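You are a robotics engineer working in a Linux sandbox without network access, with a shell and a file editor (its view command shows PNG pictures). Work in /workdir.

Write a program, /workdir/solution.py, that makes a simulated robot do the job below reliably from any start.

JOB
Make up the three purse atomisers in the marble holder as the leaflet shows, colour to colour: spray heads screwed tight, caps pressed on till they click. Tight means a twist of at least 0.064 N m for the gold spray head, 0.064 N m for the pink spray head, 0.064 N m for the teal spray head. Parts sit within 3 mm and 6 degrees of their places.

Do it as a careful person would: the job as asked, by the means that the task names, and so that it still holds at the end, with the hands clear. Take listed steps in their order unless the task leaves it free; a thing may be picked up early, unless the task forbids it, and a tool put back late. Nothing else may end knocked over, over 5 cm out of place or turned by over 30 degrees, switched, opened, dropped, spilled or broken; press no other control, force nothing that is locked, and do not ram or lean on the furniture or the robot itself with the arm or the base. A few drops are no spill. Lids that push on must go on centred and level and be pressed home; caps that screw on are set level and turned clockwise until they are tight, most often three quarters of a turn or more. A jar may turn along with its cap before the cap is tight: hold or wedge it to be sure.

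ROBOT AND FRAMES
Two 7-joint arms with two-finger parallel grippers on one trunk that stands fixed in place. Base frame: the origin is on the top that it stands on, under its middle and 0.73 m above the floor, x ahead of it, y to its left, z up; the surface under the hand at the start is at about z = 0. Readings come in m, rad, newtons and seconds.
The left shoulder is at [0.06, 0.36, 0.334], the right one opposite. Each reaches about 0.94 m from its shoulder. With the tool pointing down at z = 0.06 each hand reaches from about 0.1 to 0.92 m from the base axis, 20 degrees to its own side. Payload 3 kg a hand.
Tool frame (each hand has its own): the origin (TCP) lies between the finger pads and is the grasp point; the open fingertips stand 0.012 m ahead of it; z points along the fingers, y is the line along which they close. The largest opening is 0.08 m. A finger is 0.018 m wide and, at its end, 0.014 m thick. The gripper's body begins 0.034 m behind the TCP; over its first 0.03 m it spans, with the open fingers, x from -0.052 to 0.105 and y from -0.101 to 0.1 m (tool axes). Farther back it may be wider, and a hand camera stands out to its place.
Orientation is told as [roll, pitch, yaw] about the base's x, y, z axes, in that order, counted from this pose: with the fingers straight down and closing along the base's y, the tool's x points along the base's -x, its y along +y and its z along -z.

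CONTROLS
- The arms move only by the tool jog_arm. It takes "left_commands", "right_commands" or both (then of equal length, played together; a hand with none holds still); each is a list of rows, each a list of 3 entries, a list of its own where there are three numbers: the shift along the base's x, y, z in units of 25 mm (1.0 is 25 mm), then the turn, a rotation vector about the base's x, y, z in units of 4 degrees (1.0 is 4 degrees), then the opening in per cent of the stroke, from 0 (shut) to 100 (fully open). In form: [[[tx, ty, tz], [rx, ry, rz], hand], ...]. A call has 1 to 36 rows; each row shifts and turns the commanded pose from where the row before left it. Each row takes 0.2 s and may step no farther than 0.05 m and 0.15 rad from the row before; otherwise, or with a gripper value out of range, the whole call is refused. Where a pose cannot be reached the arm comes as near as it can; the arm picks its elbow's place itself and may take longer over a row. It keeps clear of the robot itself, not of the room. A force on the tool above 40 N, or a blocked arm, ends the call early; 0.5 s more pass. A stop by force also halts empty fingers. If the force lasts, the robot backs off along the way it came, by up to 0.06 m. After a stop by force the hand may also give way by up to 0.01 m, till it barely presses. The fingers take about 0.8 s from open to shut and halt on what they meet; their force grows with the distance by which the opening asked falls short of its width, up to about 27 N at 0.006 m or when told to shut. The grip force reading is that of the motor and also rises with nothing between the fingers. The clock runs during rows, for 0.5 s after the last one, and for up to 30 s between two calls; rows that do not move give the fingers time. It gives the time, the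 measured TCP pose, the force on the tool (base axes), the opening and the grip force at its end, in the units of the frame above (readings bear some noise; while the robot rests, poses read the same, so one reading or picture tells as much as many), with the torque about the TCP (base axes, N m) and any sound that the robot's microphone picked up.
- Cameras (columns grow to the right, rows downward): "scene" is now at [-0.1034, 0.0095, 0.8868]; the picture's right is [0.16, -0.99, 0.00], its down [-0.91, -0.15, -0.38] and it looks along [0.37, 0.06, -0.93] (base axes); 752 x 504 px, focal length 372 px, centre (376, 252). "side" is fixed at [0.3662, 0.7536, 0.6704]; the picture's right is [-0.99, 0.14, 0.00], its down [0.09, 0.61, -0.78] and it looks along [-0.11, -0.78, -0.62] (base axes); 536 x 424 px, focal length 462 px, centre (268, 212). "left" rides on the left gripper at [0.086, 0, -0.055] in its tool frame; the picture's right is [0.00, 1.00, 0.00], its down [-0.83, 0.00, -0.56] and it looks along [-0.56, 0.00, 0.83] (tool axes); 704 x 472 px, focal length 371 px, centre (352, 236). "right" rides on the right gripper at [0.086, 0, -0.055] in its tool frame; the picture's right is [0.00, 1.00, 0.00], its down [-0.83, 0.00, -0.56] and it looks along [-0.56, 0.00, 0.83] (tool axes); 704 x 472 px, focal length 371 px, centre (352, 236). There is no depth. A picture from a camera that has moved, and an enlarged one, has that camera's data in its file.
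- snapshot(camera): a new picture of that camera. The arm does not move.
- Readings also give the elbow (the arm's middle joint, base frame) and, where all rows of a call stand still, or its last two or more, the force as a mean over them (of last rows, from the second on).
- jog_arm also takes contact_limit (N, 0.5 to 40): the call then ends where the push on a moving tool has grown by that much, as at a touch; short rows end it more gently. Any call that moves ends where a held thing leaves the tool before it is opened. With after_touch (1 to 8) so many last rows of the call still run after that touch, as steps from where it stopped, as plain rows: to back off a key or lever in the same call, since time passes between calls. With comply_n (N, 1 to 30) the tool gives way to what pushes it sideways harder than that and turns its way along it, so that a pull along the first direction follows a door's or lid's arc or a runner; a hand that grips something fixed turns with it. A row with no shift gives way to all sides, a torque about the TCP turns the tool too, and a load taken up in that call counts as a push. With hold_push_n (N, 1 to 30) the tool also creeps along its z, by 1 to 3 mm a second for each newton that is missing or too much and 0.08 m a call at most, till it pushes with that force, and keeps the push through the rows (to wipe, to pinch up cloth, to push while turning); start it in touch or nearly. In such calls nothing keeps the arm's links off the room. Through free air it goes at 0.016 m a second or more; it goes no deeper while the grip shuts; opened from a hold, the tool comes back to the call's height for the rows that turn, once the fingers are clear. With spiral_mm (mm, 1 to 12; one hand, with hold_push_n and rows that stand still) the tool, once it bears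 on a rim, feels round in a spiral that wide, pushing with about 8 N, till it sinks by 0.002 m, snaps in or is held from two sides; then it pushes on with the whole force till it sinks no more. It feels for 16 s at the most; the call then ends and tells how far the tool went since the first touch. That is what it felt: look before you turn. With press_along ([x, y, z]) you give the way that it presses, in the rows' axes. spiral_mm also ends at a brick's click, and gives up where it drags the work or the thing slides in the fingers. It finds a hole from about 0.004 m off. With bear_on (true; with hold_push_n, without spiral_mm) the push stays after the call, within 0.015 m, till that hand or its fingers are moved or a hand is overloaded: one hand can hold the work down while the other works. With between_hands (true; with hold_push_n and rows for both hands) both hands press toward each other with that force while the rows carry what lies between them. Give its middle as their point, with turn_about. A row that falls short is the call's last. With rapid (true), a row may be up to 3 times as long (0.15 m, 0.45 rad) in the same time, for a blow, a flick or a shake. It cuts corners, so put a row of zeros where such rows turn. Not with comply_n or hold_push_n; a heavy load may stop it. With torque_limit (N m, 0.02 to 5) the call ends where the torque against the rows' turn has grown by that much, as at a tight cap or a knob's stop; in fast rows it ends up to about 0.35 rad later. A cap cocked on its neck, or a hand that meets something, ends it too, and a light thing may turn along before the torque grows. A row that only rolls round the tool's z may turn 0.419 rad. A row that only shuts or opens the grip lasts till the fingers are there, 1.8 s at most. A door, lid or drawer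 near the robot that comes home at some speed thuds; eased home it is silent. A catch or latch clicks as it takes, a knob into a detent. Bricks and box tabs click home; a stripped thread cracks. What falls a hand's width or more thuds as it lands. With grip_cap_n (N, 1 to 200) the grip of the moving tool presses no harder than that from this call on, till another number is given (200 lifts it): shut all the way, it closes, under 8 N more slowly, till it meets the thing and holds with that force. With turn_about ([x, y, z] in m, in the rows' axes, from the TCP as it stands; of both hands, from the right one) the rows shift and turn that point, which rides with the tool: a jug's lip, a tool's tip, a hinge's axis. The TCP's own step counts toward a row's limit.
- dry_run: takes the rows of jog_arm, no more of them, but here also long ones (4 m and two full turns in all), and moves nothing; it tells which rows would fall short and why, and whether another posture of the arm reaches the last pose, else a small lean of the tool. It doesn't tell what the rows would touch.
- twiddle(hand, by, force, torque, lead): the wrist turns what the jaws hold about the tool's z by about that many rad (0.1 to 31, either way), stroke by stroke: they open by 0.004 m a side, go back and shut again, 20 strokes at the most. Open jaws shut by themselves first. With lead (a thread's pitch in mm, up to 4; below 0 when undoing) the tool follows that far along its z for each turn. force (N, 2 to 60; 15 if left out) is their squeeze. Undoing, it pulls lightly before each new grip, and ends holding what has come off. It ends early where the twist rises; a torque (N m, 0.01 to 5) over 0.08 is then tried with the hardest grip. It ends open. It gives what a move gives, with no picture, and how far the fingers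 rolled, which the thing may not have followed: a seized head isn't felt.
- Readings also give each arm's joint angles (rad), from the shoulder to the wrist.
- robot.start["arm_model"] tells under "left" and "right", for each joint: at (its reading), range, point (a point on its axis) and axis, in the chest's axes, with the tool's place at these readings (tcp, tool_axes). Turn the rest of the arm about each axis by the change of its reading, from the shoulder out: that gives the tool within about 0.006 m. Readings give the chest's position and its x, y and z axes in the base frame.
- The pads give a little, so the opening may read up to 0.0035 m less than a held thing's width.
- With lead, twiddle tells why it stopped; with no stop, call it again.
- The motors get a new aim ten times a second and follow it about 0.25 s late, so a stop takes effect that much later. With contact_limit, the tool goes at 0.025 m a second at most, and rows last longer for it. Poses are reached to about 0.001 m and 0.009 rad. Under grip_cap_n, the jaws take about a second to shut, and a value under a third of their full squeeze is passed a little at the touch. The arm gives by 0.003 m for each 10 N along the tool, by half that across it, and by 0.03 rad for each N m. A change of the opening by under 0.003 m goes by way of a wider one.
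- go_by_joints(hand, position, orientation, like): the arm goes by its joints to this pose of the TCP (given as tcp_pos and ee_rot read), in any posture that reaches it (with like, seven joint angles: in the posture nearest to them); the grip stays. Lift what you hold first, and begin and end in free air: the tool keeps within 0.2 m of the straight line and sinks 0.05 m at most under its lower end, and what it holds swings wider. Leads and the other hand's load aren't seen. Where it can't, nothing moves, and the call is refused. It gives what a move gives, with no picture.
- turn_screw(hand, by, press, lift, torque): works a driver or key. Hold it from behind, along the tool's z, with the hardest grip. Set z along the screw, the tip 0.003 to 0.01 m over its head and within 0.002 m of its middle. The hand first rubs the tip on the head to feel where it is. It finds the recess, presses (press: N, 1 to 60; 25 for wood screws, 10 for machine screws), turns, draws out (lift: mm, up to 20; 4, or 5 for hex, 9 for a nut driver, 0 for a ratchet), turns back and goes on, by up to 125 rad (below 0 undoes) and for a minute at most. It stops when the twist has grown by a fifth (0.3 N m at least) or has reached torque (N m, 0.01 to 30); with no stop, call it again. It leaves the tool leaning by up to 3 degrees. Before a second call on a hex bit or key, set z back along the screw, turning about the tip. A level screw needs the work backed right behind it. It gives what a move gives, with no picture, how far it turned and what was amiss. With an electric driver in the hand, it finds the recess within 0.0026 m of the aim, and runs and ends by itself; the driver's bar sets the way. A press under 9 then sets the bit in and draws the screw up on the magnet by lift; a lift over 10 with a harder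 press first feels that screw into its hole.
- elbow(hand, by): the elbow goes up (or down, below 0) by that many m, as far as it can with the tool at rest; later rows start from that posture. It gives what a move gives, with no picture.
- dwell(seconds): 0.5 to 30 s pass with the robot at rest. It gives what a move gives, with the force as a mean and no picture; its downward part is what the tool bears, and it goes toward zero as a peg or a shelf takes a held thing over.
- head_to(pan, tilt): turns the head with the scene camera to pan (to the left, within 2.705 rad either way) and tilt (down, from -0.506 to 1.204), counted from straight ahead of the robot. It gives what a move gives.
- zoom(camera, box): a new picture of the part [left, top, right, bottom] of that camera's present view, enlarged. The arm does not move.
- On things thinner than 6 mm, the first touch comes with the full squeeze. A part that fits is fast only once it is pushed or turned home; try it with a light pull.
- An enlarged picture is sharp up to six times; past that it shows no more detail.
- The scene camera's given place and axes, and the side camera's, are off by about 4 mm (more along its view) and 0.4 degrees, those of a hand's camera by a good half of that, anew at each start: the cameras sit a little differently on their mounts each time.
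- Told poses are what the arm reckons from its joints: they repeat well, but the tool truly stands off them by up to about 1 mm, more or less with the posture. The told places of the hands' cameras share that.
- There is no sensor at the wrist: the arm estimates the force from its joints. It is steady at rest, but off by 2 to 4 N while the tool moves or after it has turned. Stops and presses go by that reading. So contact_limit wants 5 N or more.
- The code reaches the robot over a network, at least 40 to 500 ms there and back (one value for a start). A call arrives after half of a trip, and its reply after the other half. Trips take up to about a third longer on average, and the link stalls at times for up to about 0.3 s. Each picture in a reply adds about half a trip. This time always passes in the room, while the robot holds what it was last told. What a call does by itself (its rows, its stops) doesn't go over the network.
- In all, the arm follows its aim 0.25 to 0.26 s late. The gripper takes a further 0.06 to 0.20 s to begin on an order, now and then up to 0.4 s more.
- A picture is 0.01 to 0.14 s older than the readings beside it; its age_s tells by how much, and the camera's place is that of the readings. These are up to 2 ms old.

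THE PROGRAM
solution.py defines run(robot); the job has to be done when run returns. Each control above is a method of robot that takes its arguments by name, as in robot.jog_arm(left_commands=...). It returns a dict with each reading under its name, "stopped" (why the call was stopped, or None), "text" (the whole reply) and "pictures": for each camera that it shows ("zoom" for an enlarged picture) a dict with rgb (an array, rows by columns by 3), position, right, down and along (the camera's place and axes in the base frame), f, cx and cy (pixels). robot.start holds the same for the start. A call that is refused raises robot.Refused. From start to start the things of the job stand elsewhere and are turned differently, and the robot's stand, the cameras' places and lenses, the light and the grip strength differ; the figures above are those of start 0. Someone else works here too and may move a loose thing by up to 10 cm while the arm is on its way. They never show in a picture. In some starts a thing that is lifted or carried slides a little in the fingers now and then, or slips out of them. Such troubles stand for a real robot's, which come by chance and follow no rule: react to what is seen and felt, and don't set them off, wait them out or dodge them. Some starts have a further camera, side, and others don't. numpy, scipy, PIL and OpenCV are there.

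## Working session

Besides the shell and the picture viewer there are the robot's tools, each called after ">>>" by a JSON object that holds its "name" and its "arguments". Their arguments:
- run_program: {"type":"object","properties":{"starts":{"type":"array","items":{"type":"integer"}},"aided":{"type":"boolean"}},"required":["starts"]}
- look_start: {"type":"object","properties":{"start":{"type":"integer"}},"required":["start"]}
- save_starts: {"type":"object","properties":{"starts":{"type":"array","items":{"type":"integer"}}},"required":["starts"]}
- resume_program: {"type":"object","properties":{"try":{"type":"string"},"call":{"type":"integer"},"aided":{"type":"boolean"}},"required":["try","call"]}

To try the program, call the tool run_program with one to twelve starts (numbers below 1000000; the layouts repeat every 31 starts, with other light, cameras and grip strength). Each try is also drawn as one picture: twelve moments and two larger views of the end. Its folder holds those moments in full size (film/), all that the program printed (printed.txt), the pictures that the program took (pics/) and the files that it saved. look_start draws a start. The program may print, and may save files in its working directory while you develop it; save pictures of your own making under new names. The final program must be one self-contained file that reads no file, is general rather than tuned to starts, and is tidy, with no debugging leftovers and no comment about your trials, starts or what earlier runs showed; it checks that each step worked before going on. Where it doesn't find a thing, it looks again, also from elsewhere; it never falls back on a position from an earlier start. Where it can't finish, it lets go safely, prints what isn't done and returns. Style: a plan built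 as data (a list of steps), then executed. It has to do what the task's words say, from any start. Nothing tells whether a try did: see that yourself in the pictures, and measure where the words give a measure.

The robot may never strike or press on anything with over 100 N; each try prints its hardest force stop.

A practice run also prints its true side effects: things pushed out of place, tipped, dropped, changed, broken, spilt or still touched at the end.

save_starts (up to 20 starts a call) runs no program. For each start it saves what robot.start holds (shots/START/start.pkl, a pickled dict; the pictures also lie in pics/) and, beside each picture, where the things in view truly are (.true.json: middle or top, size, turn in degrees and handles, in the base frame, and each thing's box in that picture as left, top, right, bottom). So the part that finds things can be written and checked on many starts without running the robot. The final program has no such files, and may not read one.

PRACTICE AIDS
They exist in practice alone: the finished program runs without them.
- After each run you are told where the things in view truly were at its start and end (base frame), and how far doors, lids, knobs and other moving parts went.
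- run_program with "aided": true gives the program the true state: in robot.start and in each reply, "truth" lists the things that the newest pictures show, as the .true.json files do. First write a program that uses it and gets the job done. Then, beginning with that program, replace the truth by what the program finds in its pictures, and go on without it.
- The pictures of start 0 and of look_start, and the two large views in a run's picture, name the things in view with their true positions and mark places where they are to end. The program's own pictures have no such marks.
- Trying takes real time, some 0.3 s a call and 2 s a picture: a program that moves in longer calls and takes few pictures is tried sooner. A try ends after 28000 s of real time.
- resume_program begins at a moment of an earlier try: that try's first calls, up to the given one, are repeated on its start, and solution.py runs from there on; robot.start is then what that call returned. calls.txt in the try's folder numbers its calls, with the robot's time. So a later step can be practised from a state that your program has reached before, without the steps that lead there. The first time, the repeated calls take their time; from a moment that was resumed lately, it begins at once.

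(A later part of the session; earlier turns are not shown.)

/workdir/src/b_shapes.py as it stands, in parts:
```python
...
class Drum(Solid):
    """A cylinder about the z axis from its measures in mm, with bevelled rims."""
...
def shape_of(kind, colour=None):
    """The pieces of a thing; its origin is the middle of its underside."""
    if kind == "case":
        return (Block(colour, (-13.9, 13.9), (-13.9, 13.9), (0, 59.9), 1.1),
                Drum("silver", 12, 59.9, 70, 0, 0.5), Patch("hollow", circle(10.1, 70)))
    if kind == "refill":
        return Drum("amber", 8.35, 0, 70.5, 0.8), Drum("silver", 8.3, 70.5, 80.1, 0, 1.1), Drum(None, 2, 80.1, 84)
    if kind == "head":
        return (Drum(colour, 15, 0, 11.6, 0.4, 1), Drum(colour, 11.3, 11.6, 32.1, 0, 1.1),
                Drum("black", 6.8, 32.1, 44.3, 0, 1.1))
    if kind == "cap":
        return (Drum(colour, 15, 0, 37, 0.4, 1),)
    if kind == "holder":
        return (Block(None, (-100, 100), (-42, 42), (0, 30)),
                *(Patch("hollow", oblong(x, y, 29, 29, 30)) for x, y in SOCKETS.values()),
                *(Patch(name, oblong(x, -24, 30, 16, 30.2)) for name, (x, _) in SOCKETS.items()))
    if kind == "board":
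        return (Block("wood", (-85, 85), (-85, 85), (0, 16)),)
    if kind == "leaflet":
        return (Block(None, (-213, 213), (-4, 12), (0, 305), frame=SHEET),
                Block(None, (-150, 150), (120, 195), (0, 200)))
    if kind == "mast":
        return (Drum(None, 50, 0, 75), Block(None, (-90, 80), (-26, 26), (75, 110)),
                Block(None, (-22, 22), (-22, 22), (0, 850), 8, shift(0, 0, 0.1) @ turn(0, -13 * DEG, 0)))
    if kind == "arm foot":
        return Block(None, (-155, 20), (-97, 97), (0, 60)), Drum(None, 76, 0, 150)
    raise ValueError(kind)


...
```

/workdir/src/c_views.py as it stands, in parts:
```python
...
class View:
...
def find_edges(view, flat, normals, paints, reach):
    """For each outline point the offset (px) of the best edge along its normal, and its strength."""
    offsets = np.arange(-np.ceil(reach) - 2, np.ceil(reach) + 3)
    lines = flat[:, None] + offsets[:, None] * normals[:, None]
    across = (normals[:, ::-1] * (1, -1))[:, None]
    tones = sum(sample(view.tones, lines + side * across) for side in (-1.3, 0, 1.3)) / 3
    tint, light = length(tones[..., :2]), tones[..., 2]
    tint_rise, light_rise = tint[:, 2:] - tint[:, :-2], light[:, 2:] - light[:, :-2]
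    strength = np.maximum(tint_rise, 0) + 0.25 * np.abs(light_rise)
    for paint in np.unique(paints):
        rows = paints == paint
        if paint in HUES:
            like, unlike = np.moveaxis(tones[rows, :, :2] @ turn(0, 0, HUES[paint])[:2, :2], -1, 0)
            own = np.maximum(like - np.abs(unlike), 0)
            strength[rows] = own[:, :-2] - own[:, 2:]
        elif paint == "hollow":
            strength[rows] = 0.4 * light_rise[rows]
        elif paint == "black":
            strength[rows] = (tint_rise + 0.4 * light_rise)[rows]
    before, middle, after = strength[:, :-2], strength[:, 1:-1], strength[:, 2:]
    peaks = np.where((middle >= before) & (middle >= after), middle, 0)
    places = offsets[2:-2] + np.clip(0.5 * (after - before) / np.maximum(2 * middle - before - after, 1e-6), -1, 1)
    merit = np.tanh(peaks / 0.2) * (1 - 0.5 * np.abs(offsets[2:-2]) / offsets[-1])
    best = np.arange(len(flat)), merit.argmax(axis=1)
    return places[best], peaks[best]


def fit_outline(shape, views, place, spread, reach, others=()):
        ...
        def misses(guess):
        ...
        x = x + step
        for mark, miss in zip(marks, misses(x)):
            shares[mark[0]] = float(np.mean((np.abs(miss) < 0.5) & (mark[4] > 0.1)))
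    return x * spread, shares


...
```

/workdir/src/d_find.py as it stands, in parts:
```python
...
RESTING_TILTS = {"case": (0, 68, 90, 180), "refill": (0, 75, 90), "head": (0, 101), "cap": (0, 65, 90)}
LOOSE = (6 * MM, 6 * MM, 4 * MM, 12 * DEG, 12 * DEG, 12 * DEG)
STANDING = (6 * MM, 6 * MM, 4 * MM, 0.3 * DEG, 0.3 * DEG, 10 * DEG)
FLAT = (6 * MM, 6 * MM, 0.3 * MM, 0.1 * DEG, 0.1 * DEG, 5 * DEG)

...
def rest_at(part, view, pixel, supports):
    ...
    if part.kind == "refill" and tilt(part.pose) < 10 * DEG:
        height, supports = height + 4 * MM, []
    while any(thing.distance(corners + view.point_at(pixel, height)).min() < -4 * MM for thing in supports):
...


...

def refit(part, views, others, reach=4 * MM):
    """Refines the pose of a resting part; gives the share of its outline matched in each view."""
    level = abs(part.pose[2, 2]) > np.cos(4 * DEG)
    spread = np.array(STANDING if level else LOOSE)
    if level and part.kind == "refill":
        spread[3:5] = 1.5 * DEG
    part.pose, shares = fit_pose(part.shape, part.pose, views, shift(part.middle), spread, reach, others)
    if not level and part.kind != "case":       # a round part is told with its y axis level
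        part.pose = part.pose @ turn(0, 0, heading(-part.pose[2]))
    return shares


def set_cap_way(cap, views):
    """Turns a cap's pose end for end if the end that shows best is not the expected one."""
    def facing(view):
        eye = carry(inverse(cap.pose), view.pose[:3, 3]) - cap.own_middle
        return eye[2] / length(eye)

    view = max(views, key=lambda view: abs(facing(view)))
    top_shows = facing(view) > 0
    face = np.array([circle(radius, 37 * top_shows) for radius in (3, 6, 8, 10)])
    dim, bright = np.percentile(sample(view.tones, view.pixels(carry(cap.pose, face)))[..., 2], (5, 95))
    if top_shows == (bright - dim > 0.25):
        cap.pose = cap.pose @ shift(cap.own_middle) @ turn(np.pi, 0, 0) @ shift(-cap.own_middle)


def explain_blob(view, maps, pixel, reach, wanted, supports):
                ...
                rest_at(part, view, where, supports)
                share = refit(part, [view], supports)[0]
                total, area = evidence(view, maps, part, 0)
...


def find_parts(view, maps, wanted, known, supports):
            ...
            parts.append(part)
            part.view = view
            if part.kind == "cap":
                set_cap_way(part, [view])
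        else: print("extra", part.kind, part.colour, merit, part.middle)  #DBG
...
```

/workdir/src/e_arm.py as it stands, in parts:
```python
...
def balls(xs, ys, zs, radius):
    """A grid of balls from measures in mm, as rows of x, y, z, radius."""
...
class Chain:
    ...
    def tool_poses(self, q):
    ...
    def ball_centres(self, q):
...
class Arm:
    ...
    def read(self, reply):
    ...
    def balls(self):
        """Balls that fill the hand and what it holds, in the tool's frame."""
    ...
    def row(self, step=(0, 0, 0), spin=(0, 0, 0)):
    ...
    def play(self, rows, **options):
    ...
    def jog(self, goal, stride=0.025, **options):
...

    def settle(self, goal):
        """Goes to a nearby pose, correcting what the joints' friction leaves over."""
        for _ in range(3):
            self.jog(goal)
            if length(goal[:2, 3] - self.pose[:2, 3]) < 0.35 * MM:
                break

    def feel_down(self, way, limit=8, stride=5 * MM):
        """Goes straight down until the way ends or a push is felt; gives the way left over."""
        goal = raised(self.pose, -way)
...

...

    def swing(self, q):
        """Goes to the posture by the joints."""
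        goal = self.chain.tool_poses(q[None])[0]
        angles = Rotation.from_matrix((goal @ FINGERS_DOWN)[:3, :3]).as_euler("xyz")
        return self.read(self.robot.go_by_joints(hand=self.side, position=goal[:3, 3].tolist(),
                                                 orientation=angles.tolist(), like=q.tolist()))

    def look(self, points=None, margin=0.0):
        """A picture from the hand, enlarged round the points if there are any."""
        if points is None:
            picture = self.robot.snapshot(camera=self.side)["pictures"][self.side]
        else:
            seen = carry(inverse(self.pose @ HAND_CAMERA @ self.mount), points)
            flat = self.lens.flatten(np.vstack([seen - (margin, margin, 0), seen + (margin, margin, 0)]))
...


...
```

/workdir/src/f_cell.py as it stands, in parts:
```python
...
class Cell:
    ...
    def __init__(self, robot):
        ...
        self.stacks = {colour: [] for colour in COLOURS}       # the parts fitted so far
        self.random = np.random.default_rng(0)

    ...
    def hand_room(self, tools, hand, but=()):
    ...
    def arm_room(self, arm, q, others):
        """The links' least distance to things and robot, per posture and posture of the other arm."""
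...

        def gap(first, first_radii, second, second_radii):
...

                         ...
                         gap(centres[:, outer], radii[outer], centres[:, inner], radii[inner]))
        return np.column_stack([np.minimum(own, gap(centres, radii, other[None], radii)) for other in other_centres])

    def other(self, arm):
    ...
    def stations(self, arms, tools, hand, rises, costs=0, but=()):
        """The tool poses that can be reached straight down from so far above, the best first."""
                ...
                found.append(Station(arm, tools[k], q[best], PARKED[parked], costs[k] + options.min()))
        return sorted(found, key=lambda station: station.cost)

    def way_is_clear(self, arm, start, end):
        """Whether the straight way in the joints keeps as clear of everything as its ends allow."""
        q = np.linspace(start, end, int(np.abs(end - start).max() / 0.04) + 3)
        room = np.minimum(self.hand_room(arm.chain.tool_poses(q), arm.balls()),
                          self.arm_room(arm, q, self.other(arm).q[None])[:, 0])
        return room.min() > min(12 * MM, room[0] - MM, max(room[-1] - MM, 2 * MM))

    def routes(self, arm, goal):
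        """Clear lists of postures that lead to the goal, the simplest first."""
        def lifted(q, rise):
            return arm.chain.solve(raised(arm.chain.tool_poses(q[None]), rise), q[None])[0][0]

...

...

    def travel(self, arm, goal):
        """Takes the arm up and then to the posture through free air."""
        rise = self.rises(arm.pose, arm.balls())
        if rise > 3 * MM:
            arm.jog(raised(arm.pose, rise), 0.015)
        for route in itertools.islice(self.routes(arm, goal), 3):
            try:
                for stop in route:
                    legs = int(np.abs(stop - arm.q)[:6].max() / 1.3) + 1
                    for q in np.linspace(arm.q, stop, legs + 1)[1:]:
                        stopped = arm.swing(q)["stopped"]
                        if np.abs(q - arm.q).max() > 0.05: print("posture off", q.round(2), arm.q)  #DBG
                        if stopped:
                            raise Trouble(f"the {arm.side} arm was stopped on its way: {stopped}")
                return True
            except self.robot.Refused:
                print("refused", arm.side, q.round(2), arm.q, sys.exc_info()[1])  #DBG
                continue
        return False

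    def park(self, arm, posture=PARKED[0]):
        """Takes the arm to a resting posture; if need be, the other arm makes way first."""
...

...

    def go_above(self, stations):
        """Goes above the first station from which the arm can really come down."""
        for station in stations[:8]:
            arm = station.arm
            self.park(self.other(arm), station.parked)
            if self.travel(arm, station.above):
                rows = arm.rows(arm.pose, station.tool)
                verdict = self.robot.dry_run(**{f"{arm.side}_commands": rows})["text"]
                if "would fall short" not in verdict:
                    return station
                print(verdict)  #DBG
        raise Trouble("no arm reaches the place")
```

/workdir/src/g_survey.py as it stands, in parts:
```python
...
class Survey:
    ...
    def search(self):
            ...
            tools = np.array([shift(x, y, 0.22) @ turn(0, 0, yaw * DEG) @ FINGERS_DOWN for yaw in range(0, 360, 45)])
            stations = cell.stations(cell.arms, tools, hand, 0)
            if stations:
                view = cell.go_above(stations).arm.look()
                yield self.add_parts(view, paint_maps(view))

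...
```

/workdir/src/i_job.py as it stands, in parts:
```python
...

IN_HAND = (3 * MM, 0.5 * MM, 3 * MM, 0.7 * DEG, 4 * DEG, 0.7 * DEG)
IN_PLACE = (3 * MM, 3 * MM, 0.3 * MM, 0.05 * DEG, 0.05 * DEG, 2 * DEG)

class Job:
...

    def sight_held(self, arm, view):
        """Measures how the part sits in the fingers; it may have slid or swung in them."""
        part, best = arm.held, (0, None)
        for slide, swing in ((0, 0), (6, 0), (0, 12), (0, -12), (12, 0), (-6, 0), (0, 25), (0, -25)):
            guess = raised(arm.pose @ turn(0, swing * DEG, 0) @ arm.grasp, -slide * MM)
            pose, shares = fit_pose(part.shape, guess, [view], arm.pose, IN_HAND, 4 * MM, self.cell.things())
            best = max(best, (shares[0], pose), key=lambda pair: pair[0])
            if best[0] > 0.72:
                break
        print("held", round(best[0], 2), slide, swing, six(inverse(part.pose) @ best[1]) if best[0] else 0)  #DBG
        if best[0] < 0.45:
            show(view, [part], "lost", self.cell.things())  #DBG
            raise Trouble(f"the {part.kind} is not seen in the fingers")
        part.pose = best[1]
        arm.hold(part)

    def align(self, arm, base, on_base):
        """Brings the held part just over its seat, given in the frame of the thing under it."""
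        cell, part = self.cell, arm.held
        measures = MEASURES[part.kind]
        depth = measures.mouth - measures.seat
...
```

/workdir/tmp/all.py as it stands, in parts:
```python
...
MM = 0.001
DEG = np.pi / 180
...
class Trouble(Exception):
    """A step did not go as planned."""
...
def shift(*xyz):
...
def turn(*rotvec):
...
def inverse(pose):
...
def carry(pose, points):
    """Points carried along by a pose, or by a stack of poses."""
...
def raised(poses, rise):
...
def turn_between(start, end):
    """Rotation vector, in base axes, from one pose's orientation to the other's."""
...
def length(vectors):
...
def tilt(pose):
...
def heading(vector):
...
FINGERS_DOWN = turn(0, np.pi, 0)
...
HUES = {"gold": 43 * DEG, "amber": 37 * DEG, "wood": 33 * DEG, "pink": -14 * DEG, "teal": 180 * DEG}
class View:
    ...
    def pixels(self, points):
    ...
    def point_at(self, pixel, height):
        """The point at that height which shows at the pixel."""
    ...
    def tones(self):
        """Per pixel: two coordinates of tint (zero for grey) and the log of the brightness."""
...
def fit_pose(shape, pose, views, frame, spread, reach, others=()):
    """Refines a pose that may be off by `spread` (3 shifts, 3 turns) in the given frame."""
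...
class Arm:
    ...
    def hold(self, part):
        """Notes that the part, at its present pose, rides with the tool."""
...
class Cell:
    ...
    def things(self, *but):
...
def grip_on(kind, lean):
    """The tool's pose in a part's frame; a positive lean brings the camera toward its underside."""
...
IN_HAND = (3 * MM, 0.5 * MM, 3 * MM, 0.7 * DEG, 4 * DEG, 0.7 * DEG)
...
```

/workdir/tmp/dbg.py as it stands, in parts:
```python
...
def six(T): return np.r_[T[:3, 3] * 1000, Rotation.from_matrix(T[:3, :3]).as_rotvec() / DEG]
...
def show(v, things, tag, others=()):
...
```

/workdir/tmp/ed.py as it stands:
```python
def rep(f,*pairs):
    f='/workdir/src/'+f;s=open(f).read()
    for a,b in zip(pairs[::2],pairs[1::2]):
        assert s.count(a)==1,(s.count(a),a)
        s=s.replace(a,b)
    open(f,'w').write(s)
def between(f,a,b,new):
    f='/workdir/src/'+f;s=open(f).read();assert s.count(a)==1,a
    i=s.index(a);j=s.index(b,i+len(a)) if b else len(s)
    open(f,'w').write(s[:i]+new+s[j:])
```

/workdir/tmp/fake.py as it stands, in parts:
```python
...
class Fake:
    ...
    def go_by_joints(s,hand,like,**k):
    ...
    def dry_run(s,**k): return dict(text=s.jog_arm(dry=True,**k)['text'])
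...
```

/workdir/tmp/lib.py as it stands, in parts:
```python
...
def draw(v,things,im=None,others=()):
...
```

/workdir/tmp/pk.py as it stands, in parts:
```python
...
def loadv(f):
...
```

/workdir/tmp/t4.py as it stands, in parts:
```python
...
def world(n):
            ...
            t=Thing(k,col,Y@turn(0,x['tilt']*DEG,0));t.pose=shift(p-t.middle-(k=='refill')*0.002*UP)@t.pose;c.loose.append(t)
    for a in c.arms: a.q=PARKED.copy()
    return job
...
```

View /tmp/m.png

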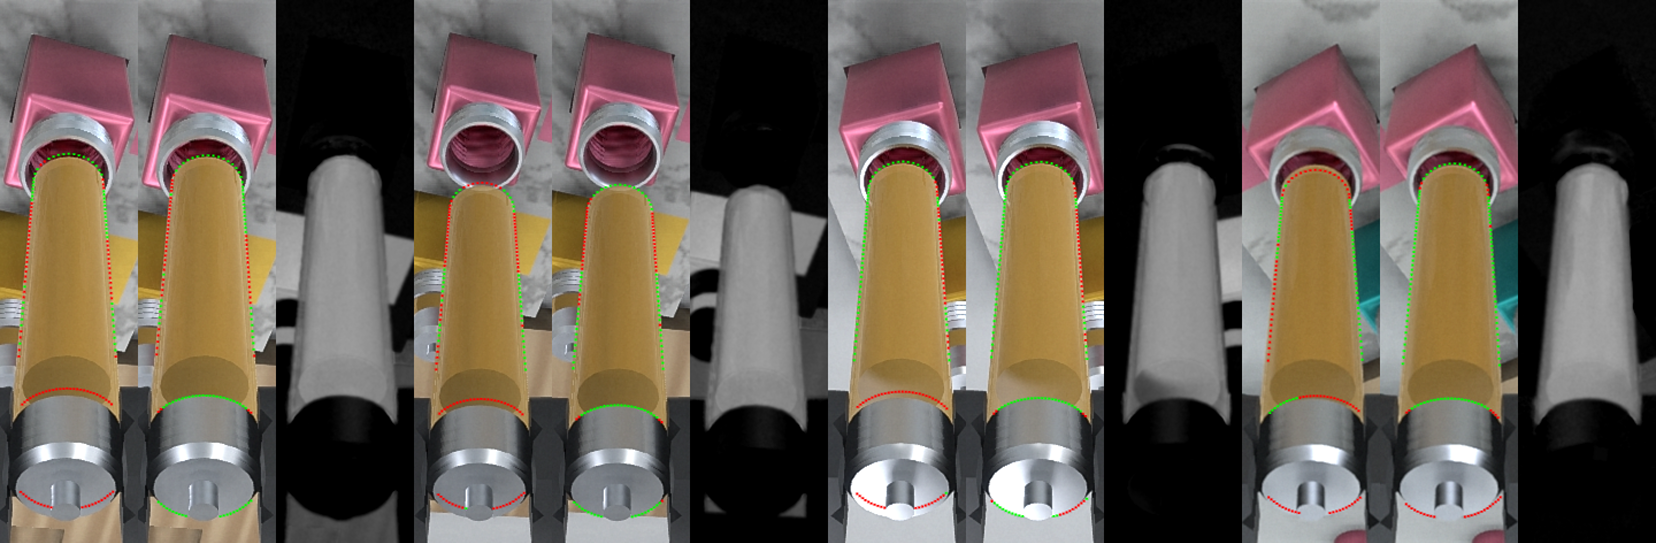

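```bash
cd /workdir/tmp && python3 - <<'EOF'
from ed import *
rep('c_views.py','''        for mark, miss in zip(marks, misses(x)):
            shares[mark[0]] = float(np.mean((np.abs(miss) < 0.5) & (mark[4] > 0.1)))
''','''        for (k, _, normals, _, trust, _), miss in zip(marks, misses(x)):
            parallel = np.sum(normals @ normals.T > 0.9, axis=1)        # short ends count more than long sides
            shares[k] = np.average((np.abs(miss) < 0.5) & (trust > 0.1), weights=parallel ** -0.7)
''','''            own = np.maximum(like - np.abs(unlike), 0)
''','''            own = np.maximum(like - np.abs(unlike), 0)
            if paint == "amber":        # it is evenly bright, which tells it from gold in the shade
                own *= np.clip(1.15 + light[rows] - np.median(light[rows, 0]), 0, 1)
''')
rep('b_shapes.py','Drum("amber", 8.35,','Drum("amber", 8.42,','(-13.9, 13.9), (-13.9, 13.9)','(-13.83, 13.83), (-13.83, 13.83)')
rep('i_job.py','best[0] > 0.72','best[0] > 0.85')
EOF
python3 t9.py; cat t2.py t3.py | head -40
```

```text
012_start2/v245_023_align.pkl None refill pink [-1.1 -0.2 -2.3] 6.2/2 (np.float64(0.59), 0, -25)
012_start2/v375_045_align.pkl pink cap pink [ 0.9  0.4 -0.2] 2.2/0 (np.float64(0.98), 0, 0)
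012_start6/v140_023_align.pkl None refill pink [-3.4 -0.1  0.5] 8.9/6 (np.float64(0.87), 0, 0)
012_start6/v431_064_align.pkl teal cap teal [ 1.1 -0.4 -0.1] 4.7/1 (np.float64(0.87), 0, -12)
case 20 [-0.24  0.01  0.29  0.02  0.07 -0.26 -0.06  0.04  0.87  1.  ] 
   sd [0.43 0.44 0.45 0.5  0.44 0.55 0.54 0.68 0.09 0.01] min share [0.66  0.978]
refill 70 [-0.1  -0.18 -0.34 -0.33  0.08  0.23 -0.25 -0.22  0.89  0.86] 
   sd [0.46 0.31 0.57 0.63 0.37 0.77 0.47 0.44 0.07 0.05] min share [0.75  0.693]
head 8 [-0.   -0.24  0.24 -0.03 -0.29  0.03  0.05  0.25  0.96  0.7 ] 
   sd [0.45 0.15 0.24 0.32 0.22 0.28 0.14 0.25 0.03 0.05] min share [0.89  0.617]
cap 6 [-0.35 -0.2  -0.19 -0.01 -0.27 -0.34  0.07  0.82  0.78  0.64] 
   sd [0.68 0.32 0.39 0.21 0.22 0.49 0.2  0.36 0.09 0.06] min share [0.65  0.559]
from lib import *
ims=[]
for s in (0,1,8,9,11,19,20,22):
    t0=time.time()
    p=mosaic_of(f'runs/006_start{s}');v=View(p,white=white_of(p['rgb']));maps=paint_maps(v)
    lf=find_leaflet(v,maps)
    hide=covered(v,[lf],3)
    maps={k:m*~hide for k,m in maps.items()}
    h=find_holder(v,maps,[]);B=find_boards(v,maps);t1=time.time()
    h.pose,sh=fit_pose(h.shape,h.pose,[v],shift(h.middle),FLAT,4*MM)
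    labels=Thing('labels',None,h.pose,[Block(None,(x-15,x+15),(-32,-16),(29,30)) for x,_ in SOCKETS.values()])
    wanted=[(k,c) for k in('case','head','cap') for c in COLOURS]+[('refill',None)]*3
    P=find_parts(v,maps,wanted,[labels],[h,*B])
    T=truth(s);th=[x for x in T if 'holder' in x['name']][0];off=h.middle-th['centre']
    tl=[x for x in T if 'leaf' in x['name']][0]
    print(s,'t %.1f %.1f'%(t1-t0,time.time()-t1),len(P),len(B),'off',off*1000,np.array(sh),'leaf',((carry(lf.pose,[0,0.0965,0.133])-off-tl['centre'])*1000).round(),round(heading(lf.pose[:,0])/DEG-tl['yaw'],1))
    o=''
    for q in P:
        c=[x for x in T if q.kind in x['name'].split() and (q.colour or 'perfume') in x['name']];x=min(c,key=lambda x:length(q.middle-x['centre']))
        e=(q.middle-off-x['centre'])*1000
        o+=f" {(q.colour or ' ')[0]}{q.kind}:{q.merit:.2f},{length(e):.0f}mm"+(f",T{tilt(q.pose)/DEG:.0f}/{x['tilt']} h{heading(q.pose[:,2])/DEG:.0f}" if x['tilt'] or tilt(q.pose)>3*DEG else '')+(f",y{(heading(q.pose[:,0])/DEG-x['yaw']+45)%90-45:.0f}" if q.kind=='case' else '')
    print(o)
    if s in(0,22): ims.append(draw(v,[lf,h,*B,*P])[150:900,450:1800])
mont(ims,'tmp/a.png',1,0.8)
from lib import *
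for f in sorted(glob.glob('runs/007_start2/v*.pkl')):
    d=pickle.load(open(f,'rb'));T=d['riders'][0][0]
    print(six(inverse(T@HAND_CAMERA)@d['told']).round(2),round(heading(T[:,1])/DEG),((d['told']-T@HAND_CAMERA)[:3,3]*1000).round(2),'in cam',six(inverse(d['pose'])@d['things'][0][2])[:3].round(2))
L=pickle.load(open('runs/005_start2/log.pkl','rb'))
for p in L[2:9]+L[14:28:2]:
    T=shift(p['tp']);T[:3,:3]=p['tR'];v=View(p)
    print(p['side'],six(inverse(T@HAND_CAMERA)@v.told).round(2),round(heading(T[:,1])/DEG),((v.told-T@HAND_CAMERA)[:3,3]*1000).round(2))
```

```bash
cd /workdir/tmp && cat > t10.py <<'EOF'
from pk import *
ims=[]
for f in ['012_start2/v245_023','012_start2/v375_045','012_start6/v431_064','012_start3/v312_049']:
  for f in glob.glob('/workdir/runs/'+f[:-3]+'*_align.pkl'):
    v,(p,b),o,tr=loadv(f);T=v.riders[0].pose
    p.pose=T@inverse(grip_on(p.kind,0))
    p.pose,sh=fit_pose(p.shape,p.pose,[v],T,IN_HAND,4*MM,o);print(sh,six(inverse(T)@p.pose))
    l,u=np.moveaxis(v.tones[...,:2]@turn(0,0,HUES[p.colour or 'amber'])[:2,:2],-1,0)
    ims.append(np.vstack([draw(v,[p])[:,200:500],cv2.cvtColor(np.clip((l-abs(u))*300,0,255).astype(np.uint8),cv2.COLOR_GRAY2BGR)[:,200:500]]))
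cv2.imwrite('/tmp/m.png',np.hstack(ims))
EOF
python3 t10.py; grep -A22 -m1 'does not come to rest' ../runs/012_start2/log.txt | grep -v ' at \[' | cut -c1-200
```

```text
[np.float64(0.49494328294437523)] [  13.456   -0.495   77.718   -0.036 -171.46    -0.395]
[np.float64(0.9759854771907502)] [  0.084  -0.373  28.278   0.013 177.85    0.236]
[np.float64(0.8379393222189593)] [ -0.278  -0.116  28.649   0.003 179.182   0.007]
[np.float64(0.6488632796614198)] [ -0.15   -0.318  28.516   0.013 179.462   0.203]
! 232 fit the refill of the pink atomiser the refill does not come to rest over its seat
== fit the refill of the pink atomiser 241
    #244 t344.0 jog_arm r {'contact_limit': 8} p[366.6  -9.9 176.2] F[-0.4, -0.4, 1.0] M[0.0, -0.01, 0.03] o15.6 g18.7 
held 0.71 0 -25 [ 1.43 10.73  5.32 11.66 -1.23  0.01]
base [0.6868131868131868]
change 21.74 miss [-0.22 -0.39  0.14 -0.13  0.03  0.06]
held 0.75 0 0 [-0.31 -7.75 -3.85 -7.29  0.33  0.14]
base [0.8235294117647058]
change 7.88 miss [-0.29 -0.36  0.34  0.15  0.16 -0.07]
```

View /tmp/m.png

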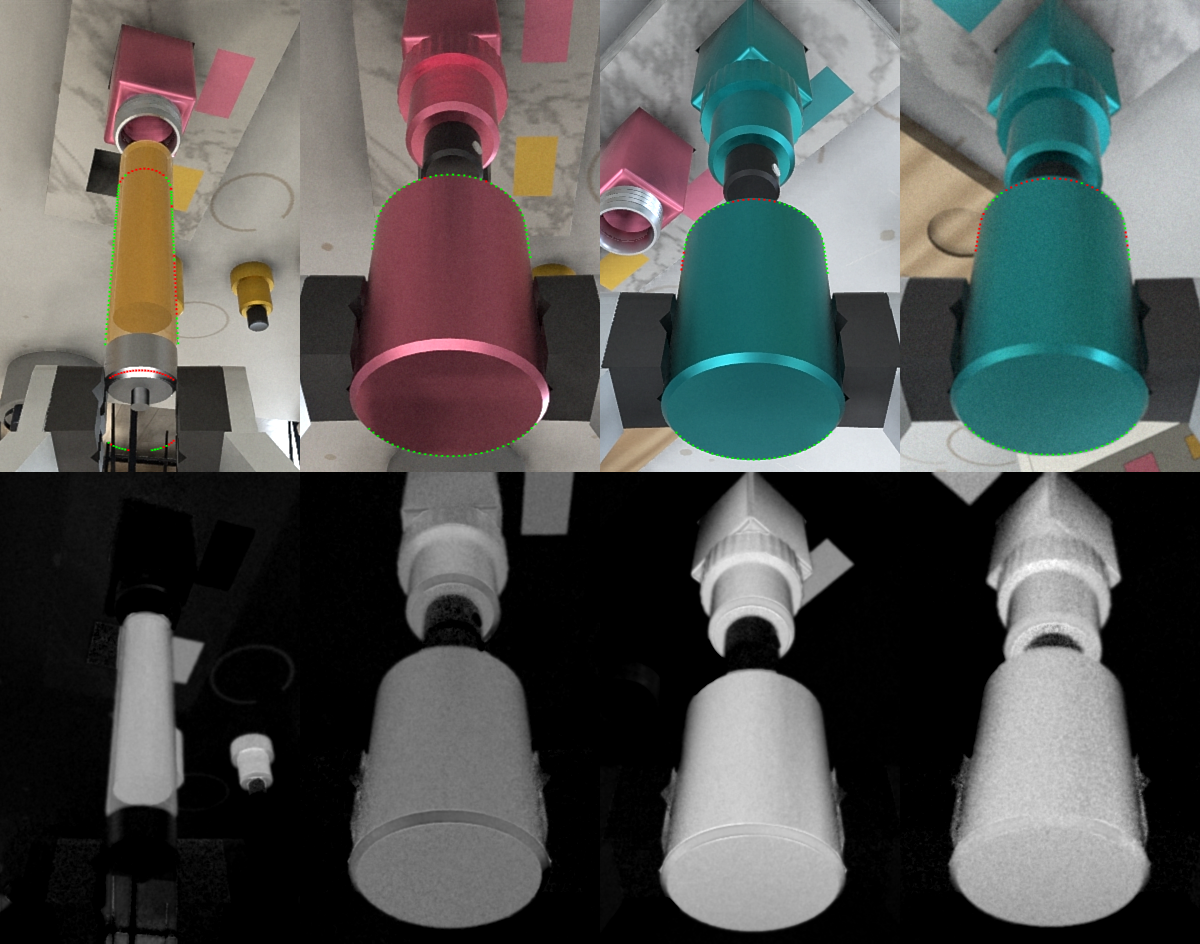

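```bash
cd /workdir/tmp && python3 - <<'EOF'
from ed import *
between('i_job.py','    def sight_held(','    def align(','''    def sight_held(self, arm, view):
        """Measures how the part sits in the fingers; it may have slid in them or, less likely, swung."""
        part, best = arm.held, (0, None)
        for slide, swing in [(slide, None) for slide in (0, 5, 10, 15, -5)] + [*itertools.product((0, 8), SWINGS)]:
            guess = raised(arm.pose @ turn(0, (swing or 0) * DEG, 0) @ arm.grasp, -slide * MM)
            spread = (3 * MM, 0.5 * MM, 3 * MM, 0.5 * DEG, (0.3 if swing is None else 3) * DEG, 0.5 * DEG)
            pose, shares = fit_pose(part.shape, guess, [view], arm.pose, spread, 5 * MM, self.cell.things())
            doubt = 0 if swing is None else 0.15
            best = max(best, (shares[0] - doubt, pose), key=lambda pair: pair[0])
            if best[0] > 0.8 - doubt:
                break
        print("held", round(float(best[0]), 2), slide, swing, six(inverse(part.pose) @ best[1]) if best[0] else 0)  #DBG
        if best[0] < 0.45:
            show(view, [part], "lost", self.cell.things())  #DBG
            raise Trouble(f"the {part.kind} is not seen in the fingers")
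        if length((best[1] - part.pose)[:3, 3]) > 4 * MM: print("! slid", part.kind, six(inverse(part.pose) @ best[1]))  #DBG
        part.pose = best[1]
        arm.hold(part)

''')
rep('i_job.py','IN_HAND = (3 * MM, 0.5 * MM, 3 * MM, 0.7 * DEG, 4 * DEG, 0.7 * DEG)\n','SWINGS = (0, 8, -8, 18, -18, 30, -30)\n')
EOF
python3 t9.py; cd ..; sed -i 's/hide=covered(v,\[lf\],3)/hide=covered(v,[lf],0)/' tmp/t2.py; python3 tmp/t2.py | cut -c1-420
```

```text
012_start2/v225_020_align.pkl None refill pink [ 0.  -0.5 -2.2] 5.7/2 (0.79, 0, 0)
012_start2/v229_021_align.pkl None refill pink [-0.8 -0.3 -4.2] 9.5/1 (0.7, 0, 0)
012_start3/v153_020_align.pkl None refill pink [ 1.7 -0.6 -2.6] 5.6/5 (0.85, 0, None)
012_start3/v175_024_align.pkl None refill pink [ 1.8  0.2 -2.2] 0.7/0 (0.81, 0, None)
012_start3/v179_026_align.pkl None refill pink [ 1.  -0.2 -2.9] 8.7/8 (0.79, 0, 0)
012_start3/v210_033_align.pkl None refill pink [ 0.7 -0.2 -2. ] 5.7/5 (0.81, 5, None)
012_start3/v212_034_align.pkl None refill pink [ 1.9  0.1 -2.6] 1.1/1 (0.81, 0, None)
012_start3/v218_036_align.pkl None refill pink [ 1.7  0.1 -2.3] 1.1/1 (0.8, 5, None)
012_start3/v229_038_align.pkl None refill pink [ 1.  -0.1 -2.4] 4.3/4 (0.82, 0, None)
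012_start3/v233_039_align.pkl None refill pink [ 1.8 -0.8 -3. ] 0.5/0 (0.8, 0, None)
012_start3/v238_041_align.pkl None refill pink [ 1.2 -0.5 -2.3] 8.3/8 (0.81, -5, None)
012_start9/v281_044_align.pkl None refill pink [0.5 0.4 0.3] 4.0/2 (0.72, 0, 0)
case 20 [-0.09  0.01 -0.01  0.02  0.07 -0.11 -0.06  0.08  0.85  1.  ] 
   sd [0.43 0.44 0.34 0.5  0.44 0.51 0.54 0.39 0.1  0.01] min share [0.58  0.978]
refill 60 [-0.11 -0.15 -0.37 -0.25  0.13  0.14 -0.28 -0.19  0.83  0.86] 
   sd [0.53 0.3  0.7  0.61 0.37 0.76 0.47 0.55 0.08 0.04] min share [0.64  0.699]
head 8 [ 0.14 -0.24  0.12 -0.03 -0.29  0.17  0.05  0.28  0.95  0.7 ] 
   sd [0.48 0.15 0.22 0.32 0.22 0.29 0.14 0.15 0.04 0.05] min share [0.9   0.617]
cap 8 [-0.23 -0.15 -0.12 -0.03 -0.23 -0.19  0.08  0.2   0.79  0.65] 
   sd [0.53 0.36 0.36 0.22 0.21 0.43 0.29 0.36 0.1  0.05] min share [0.62  0.555]
0 t 2.0 6.8 12 2 off [9.373 3.233 0.075] [1.] leaf [ 7.  2. -0.] 0.0
 phead:0.99,2mm pcap:0.98,2mm tcap:0.91,2mm tcase:0.88,4mm,y0 thead:0.87,2mm gcap:0.86,2mm ghead:0.85,2mm,T98/100 h176 pcase:0.84,2mm,y-0 gcase:0.67,2mm,y-1  refill:0.67,2mm  refill:0.55,2mm  refill:0.54,2mm
1 t 2.0 5.6 12 2 off [ 4.57  -5.552 -0.065] [1.] leaf [7. 3. 0.] 0.7
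 thead:0.96,1mm pcap:0.96,1mm,T92/90 h-60 phead:0.94,2mm ghead:0.90,0mm gcap:0.88,1mm pcase:0.84,2mm,y2 tcap:0.83,2mm tcase:0.71,2mm,y-3 gcase:0.69,2mm,y3  refill:0.64,1mm  refill:0.53,1mm  refill:0.52,1mm
8 t 1.6 5.2 12 2 off [-0.002  1.479  0.013] [1.] leaf [ 9.  1. -0.] 0.2
 pcap:1.00,1mm phead:0.98,1mm tcap:0.96,3mm gcap:0.94,1mm ghead:0.92,1mm thead:0.88,2mm pcase:0.81,1mm,y-0  refill:0.79,1mm  refill:0.75,1mm  refill:0.71,1mm tcase:0.68,2mm,y-3 gcase:0.67,2mm,y1
9 t 1.7 5.8 11 2 off [ 9.745 -2.742  0.071] [1.] leaf [ 9.  2. -0.] 0.0
 pcap:1.00,1mm gcap:0.96,2mm phead:0.96,1mm tcap:0.95,2mm,T89/90 h122 ghead:0.94,2mm pcase:0.89,2mm,y-1  refill:0.76,2mm  refill:0.72,2mm  refill:0.71,2mm tcase:0.71,4mm,y0 gcase:0.61,2mm,y-1
11 t 1.6 6.2 12 2 off [ 4.126 -1.943 -0.017] [1.] leaf [9. 2. 0.] 0.2
 pcap:0.98,1mm phead:0.98,2mm thead:0.97,3mm gcap:0.92,1mm ghead:0.91,1mm tcap:0.89,2mm,T92/90 h8 pcase:0.80,2mm,y-0  refill:0.76,1mm gcase:0.71,2mm,y-2  refill:0.67,1mm  refill:0.59,1mm tcase:0.58,3mm,y0
19 t 1.7 6.0 11 2 off [ 5.78  -1.576  0.047] [1.] leaf [10.  3. -0.] 0.3
 pcap:0.99,2mm tcap:0.95,3mm ghead:0.94,1mm,T105/101 h-62 thead:0.91,2mm gcap:0.88,1mm phead:0.88,1mm gcase:0.82,3mm,y-1  refill:0.69,2mm tcase:0.64,3mm,y-3  refill:0.64,2mm  refill:0.57,3mm
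20 t 2.1 6.2 12 2 off [ 0.722 -1.795  0.031] [1.] leaf [11.  1. -0.] 0.5
 phead:0.98,1mm gcap:0.94,2mm ghead:0.92,2mm tcap:0.91,1mm thead:0.89,2mm gcase:0.78,1mm,T92/90 h-115,y4 pcase:0.76,3mm,y-1  refill:0.75,2mm  refill:0.68,4mm  refill:0.67,4mm tcase:0.58,2mm,y-4 pcap:0.47,3mm,T180/0 h177
22 t 1.6 6.0 11 2 off [-1.377 -0.612 -0.063] [0.972] leaf [6. 1. 0.] 0.3
 pcap:0.95,1mm thead:0.93,4mm gcap:0.92,1mm ghead:0.89,3mm phead:0.85,2mm tcap:0.81,3mm tcase:0.76,3mm,T68/68 h8,y18 pcase:0.71,2mm,y-0  refill:0.62,2mm  refill:0.56,2mm  refill:0.51,3mm
```

```bash
cd /workdir/tmp && python3 - <<'EOF'
from ed import *
between('d_find.py','def refit(','def set_cap_way(','''def refit(part, views, others, reach=4 * MM):
    """Refines the pose of a resting part; gives the share of its outline matched in the first view."""
    level = abs(part.pose[2, 2]) > np.cos(4 * DEG)
    part.pose, shares = fit_pose(part.shape, part.pose, views, shift(part.middle),
                                 STANDING if level else LOOSE, reach, others)
    if not level and part.kind != "case":       # a round part is told with its y axis level
        part.pose = part.pose @ turn(0, 0, heading(-part.pose[2]))
    return shares[0]


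def pin_down(part, view, others):
    """Fits a part that seems to rest on the table anew, with the tilt and the height that follow."""
    lean = min(TABLE_TILTS[part.kind], key=lambda lean: abs(lean * DEG - tilt(part.pose)))
    pose = turn(0, 0, heading(part.pose[:, 2 if lean % 180 else 0])) @ turn(0, lean * DEG, 0)
    floor = REFILL_HOLE if part.kind == "refill" and lean == 0 else 0
    middle = carry(pose, part.own_middle)
    height = floor + middle[2] - carry(pose, part.corners)[:, 2].min()
    if abs(lean * DEG - tilt(part.pose)) < 7 * DEG and abs(height - part.middle[2]) < 4.5 * MM:
        spins = [pose @ turn(0, 0, spin * DEG) for spin in range(0, 360, 90)]
        pose = min(spins, key=lambda spin: length(turn_between(spin, part.pose)))
        place = view.point_at(view.pixels(part.middle), height)
        part.pose = fit_pose(part.shape, shift(place - middle) @ pose, [view], shift(place), FLAT, 2 * MM, others)[0]


''')
rep('d_find.py','share = refit(part, [view], supports)[0]','share = refit(part, [view], supports)',
'LOOSE = (','TABLE_TILTS = {"case": (0, 90, 180), "refill": (0, 90), "head": (0, 101), "cap": (0, 90, 180)}\nREFILL_HOLE = 4 * MM        # height of the floor of the holes in the refills\' board\nLOOSE = (',
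'height, supports = height + 4 * MM, []','height, supports = height + REFILL_HOLE, []',
'''            part.view = view
''','''            part.view = view
            pin_down(part, view, supports)
''','FLAT = (6 * MM, 6 * MM, 0.3 * MM,','FLAT = (6 * MM, 6 * MM, 0.15 * MM,')
rep('b_shapes.py','Drum(None, 76, 0, 150)','Drum(None, 102, 0, 205, 0, 25)')
rep('f_cell.py','gap(centres, radii, other[None], radii))','gap(centres, radii, other[None], radii + 11 * MM))\n                               ')
between('e_arm.py','    def settle(','    def feel_down(','''    def settle(self, goal):
        """Goes to a nearby pose from a little above, since the arm ignores very small steps."""
        above = raised(goal, 3 * MM)
        for _ in range(3):
            self.play(self.rows(self.pose, above) + self.rows(above, goal, 1.6 * MM) + [self.row()])
            if length(goal[:2, 3] - self.pose[:2, 3]) < 0.35 * MM:
                break

''')
between('e_arm.py','    def swing(','    def look(','''    def swing(self, q):
        """Goes to the posture by the joints or, where that is refused, along the tool's way to it."""
        way = self.chain.tool_poses(np.linspace(self.q, q, 12))
        angles = Rotation.from_matrix((way[-1] @ FINGERS_DOWN)[:3, :3]).as_euler("xyz")
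        try:
            return self.read(self.robot.go_by_joints(hand=self.side, position=way[-1, :3, 3].tolist(),
                                                     orientation=angles.tolist(), like=q.tolist()))
        except self.robot.Refused:
            print("! refused", self.side, q.round(2), self.q, sys.exc_info()[1])  #DBG
            rows = [row for start, end in zip([self.pose, *way[1:]], way[1:]) for row in self.rows(start, end)]
            return self.play(rows + [self.row()])

''')
between('f_cell.py','    def way_is_clear(','    def routes(','''    def way_is_clear(self, arm, start, end):
        """Whether the straight way in the joints keeps as high and as clear as its ends allow."""
        q = np.linspace(start, end, int(np.abs(end - start).max() / 0.04) + 3)
        tools, hand = arm.chain.tool_poses(q), arm.balls()
        rises = self.rises(tools, hand)
        if rises.max() > max(rises[0], rises[-1]) + 8 * MM or rises[-1] > 0.03:
            return False
        room = np.minimum(self.hand_room(tools, hand), self.arm_room(arm, q, self.other(arm).q[None])[:, 0])
        return room.min() > min(12 * MM, room[0] - MM, max(room[-1] - MM, 2 * MM))

''')
between('f_cell.py','    def travel(','    def park(','''    def travel(self, arm, goal):
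        """Takes the arm up and then to the posture through free air; tells whether it got there."""
        rise = self.rises(arm.pose, arm.balls())
        if rise > 3 * MM:
            arm.jog(raised(arm.pose, rise), 0.015)
        for _ in range(4):
            stops = [arm.q, *next(self.routes(arm, goal), [])]
            legs = [q for start, end in zip(stops, stops[1:])
                    for q in np.linspace(start, end, int(np.abs(end - start)[:6].max() / 1.3) + 2)[1:]]
            for q in legs:
                arm.swing(q)
                if arm.stray(q) > 0.015:
                    print("! strayed", arm.side, arm.stray(q), q.round(2), arm.q)  #DBG
                    break
            else:
                return bool(legs)
        return False

''')
rep('e_arm.py','''    def look(self''','''    def stray(self, q):
        """How far the arm's links are from where they would be in that posture."""
        centres = self.chain.ball_centres(np.array([q, self.q]))
        return max(length(centres[0] - centres[1]).max(), 0.1 * abs(q[6] - self.q[6]))

    def look(self''')
between('f_cell.py','    def go_above(',None,'''    def go_above(self, stations):
        """Goes above the first station from which the arm can really come down, if there is one."""
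        for station in itertools.islice(filter(self.allows, stations), 10):
            arm = station.arm
            self.park(self.other(arm), station.parked)
            if self.travel(arm, station.above) and arm.can_reach(station.tool):
                return station
            print("! barred", arm.side, six(station.tool @ FINGERS_DOWN), station.above.round(2))  #DBG
            self.barred.append(station)
        return None

    def allows(self, station):
        """Whether no station like this one has proved to be out of reach."""
        return not any(other.arm is station.arm and length((other.tool - station.tool)[:3, 3]) < 6 * MM
                       and length(turn_between(other.tool, station.tool)) < 10 * DEG for other in self.barred)


''')
rep('f_cell.py','        self.random = ','        self.barred = []        # stations that an arm could not get to\n        self.random = ',
'return sorted(found, key=','return sorted(filter(self.allows, found), key=')
rep('e_arm.py','''    def settle(''','''    def can_reach(self, goal):
        verdict = self.robot.dry_run(**{f"{self.side}_commands": self.rows(self.pose, goal, 0.012)[:36]})["text"]
        if "would fall short" in verdict: print(verdict)  #DBG
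        return "would fall short" not in verdict

    def settle(''')
rep('g_survey.py','''            stations = cell.stations(cell.arms, tools, hand, 0)
            if stations:
                view = cell.go_above(stations).arm.look()
''','''            station = cell.go_above(cell.stations(cell.arms, tools, hand, 0))
            if station:
                view = station.arm.look()
''')
EOF
sed -i 's/for a in c.arms: a.q=PARKED.copy()/for a in c.arms: a.q=PARKED[0].copy()/' t4.py
export OMP_NUM_THREADS=1 OPENBLAS_NUM_THREADS=1; (python3 t4.py $(seq 0 2 30) > /tmp/a.txt & python3 t4.py $(seq 1 2 30) > /tmp/b.txt; wait); cat /tmp/a.txt /tmp/b.txt | sort -n | sed -E 's/ [lr]0\/[0-3]\.[0-9](s[0-9]{2}s[0-9]{2})?( |$)/ . /g; s/ [lr]0\/[0-3]\.[0-9](s[0-9]{2}s[0-9]{2})?( |$)/ . /g'
```

```text
0 . r0/2.6p0.6 . r47/1.1 r0/1.9p0.6 . NONE(gold head 100)s48s48 . l0/1.2p0.6s48s48 . l0/4.4p1.1 . 12
1 . r20/4.4 . r0/2.6p0.6 r0/1.0p0.6 . . l0/1.4p0.6s48s48 . l20/2.3 NONE(pink cap 90) r20/1.7 11
2 NONE(gold case 0) r0/2.9p0.6 . r0/1.0p0.6 . . . . . . . . 15
3 NONE(gold case 0) . . r0/1.8p0.6 r0/1.0p0.6 . . l40/2.2s48s48 . . l0/1.7p0.6 . 13
4 . . NONE(teal case 0) . . . . . . . . . 13
5 NONE(gold case 0) . . . . . NONE(gold head 0)s48s48 . . r20/1.1 . . 13
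6 . . . . . . l20/2.3s48s48 . . . . . 16
7 . . . r0/1.2p0.6 . . . . . . . . 13
8 . r0/1.1p0.6 . . . . . . . l20/1.3p0.6 . . 15
9 r20/0.9 . NONE(teal case 0) . . . . . l20/1.2s48s48 . . l47/2.0 13
10 l47/7.5 . . . . . . . r0/6.1s48s48 . . . 13
11 . . . . . . . l0/3.0p0.6s48s47 . . . NONE(teal cap 90) 12
12 . . . r0/1.7p0.6 r0/1.0p0.6 . . . . . . . 14
13 r20/1.6p0.6 . . . . . . . l0/2.9p0.6s48s48 . . . 13
14 . . . r0/1.0p0.6 . . l20/1.6s48s48 . . r0/4.2 . . 12
15 . r20/3.0 . . . . . . . . l20/1.2 . 11
16 . . . r0/1.0p0.6 . . . . . . . l0/4.6 12
17 . . NONE(teal case 0) . . . . l20/1.0s48s48 . . . . 13
18 . r20/1.9p0.6 . . . . . . . . l20/1.2 . 13
19 . l40/1.4 . r20/1.2p0.6 r0/1.0p0.6 . NONE(gold head 101)s48s48 . . . NONE(pink cap 0) l20/1.3p0.6 9
20 NONE(gold case 90) r0/1.7p0.6 . r0/1.0p0.6 . . . . . . r0/4.2 . 13
21 NONE(gold case 0) . . . . . NONE(gold head 101)s48s48 r20/1.0s48s48 . . . l20/1.1 12
22 l47/1.6 . NONE(teal case 68) r0/2.4p0.6 r0/1.0p0.6 . . . l0/3.7p0.6s48s48 . . . 11
23 . . . . . . . . l20/1.3s48s48 . . . 13
24 . . NONE(teal case 0) r0/1.0p0.6 . . . . . . . l0/1.1p0.6 11
25 . . r0/1.9p0.6 . . . . . . . . l0/1.3p0.6 13
26 . . . r0/1.0p0.6 . . . . . l20/1.2 r20/3.1 l0/1.4p1.1 11
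27 . . . . . . l20/1.4p0.6s48s48 . . . . . 14
28 . . . r20/1.2p0.6 r0/1.2p0.6 . . . . l20/1.8p0.6 l0/3.9p0.6 . 11
29 r20/0.9 . . . . . l20/1.0s48s48 . . . . . 14
30 . . . r20/1.8 r0/1.0p0.6 . l20/1.0s48s48 . . l20/1.4 . . 12
```

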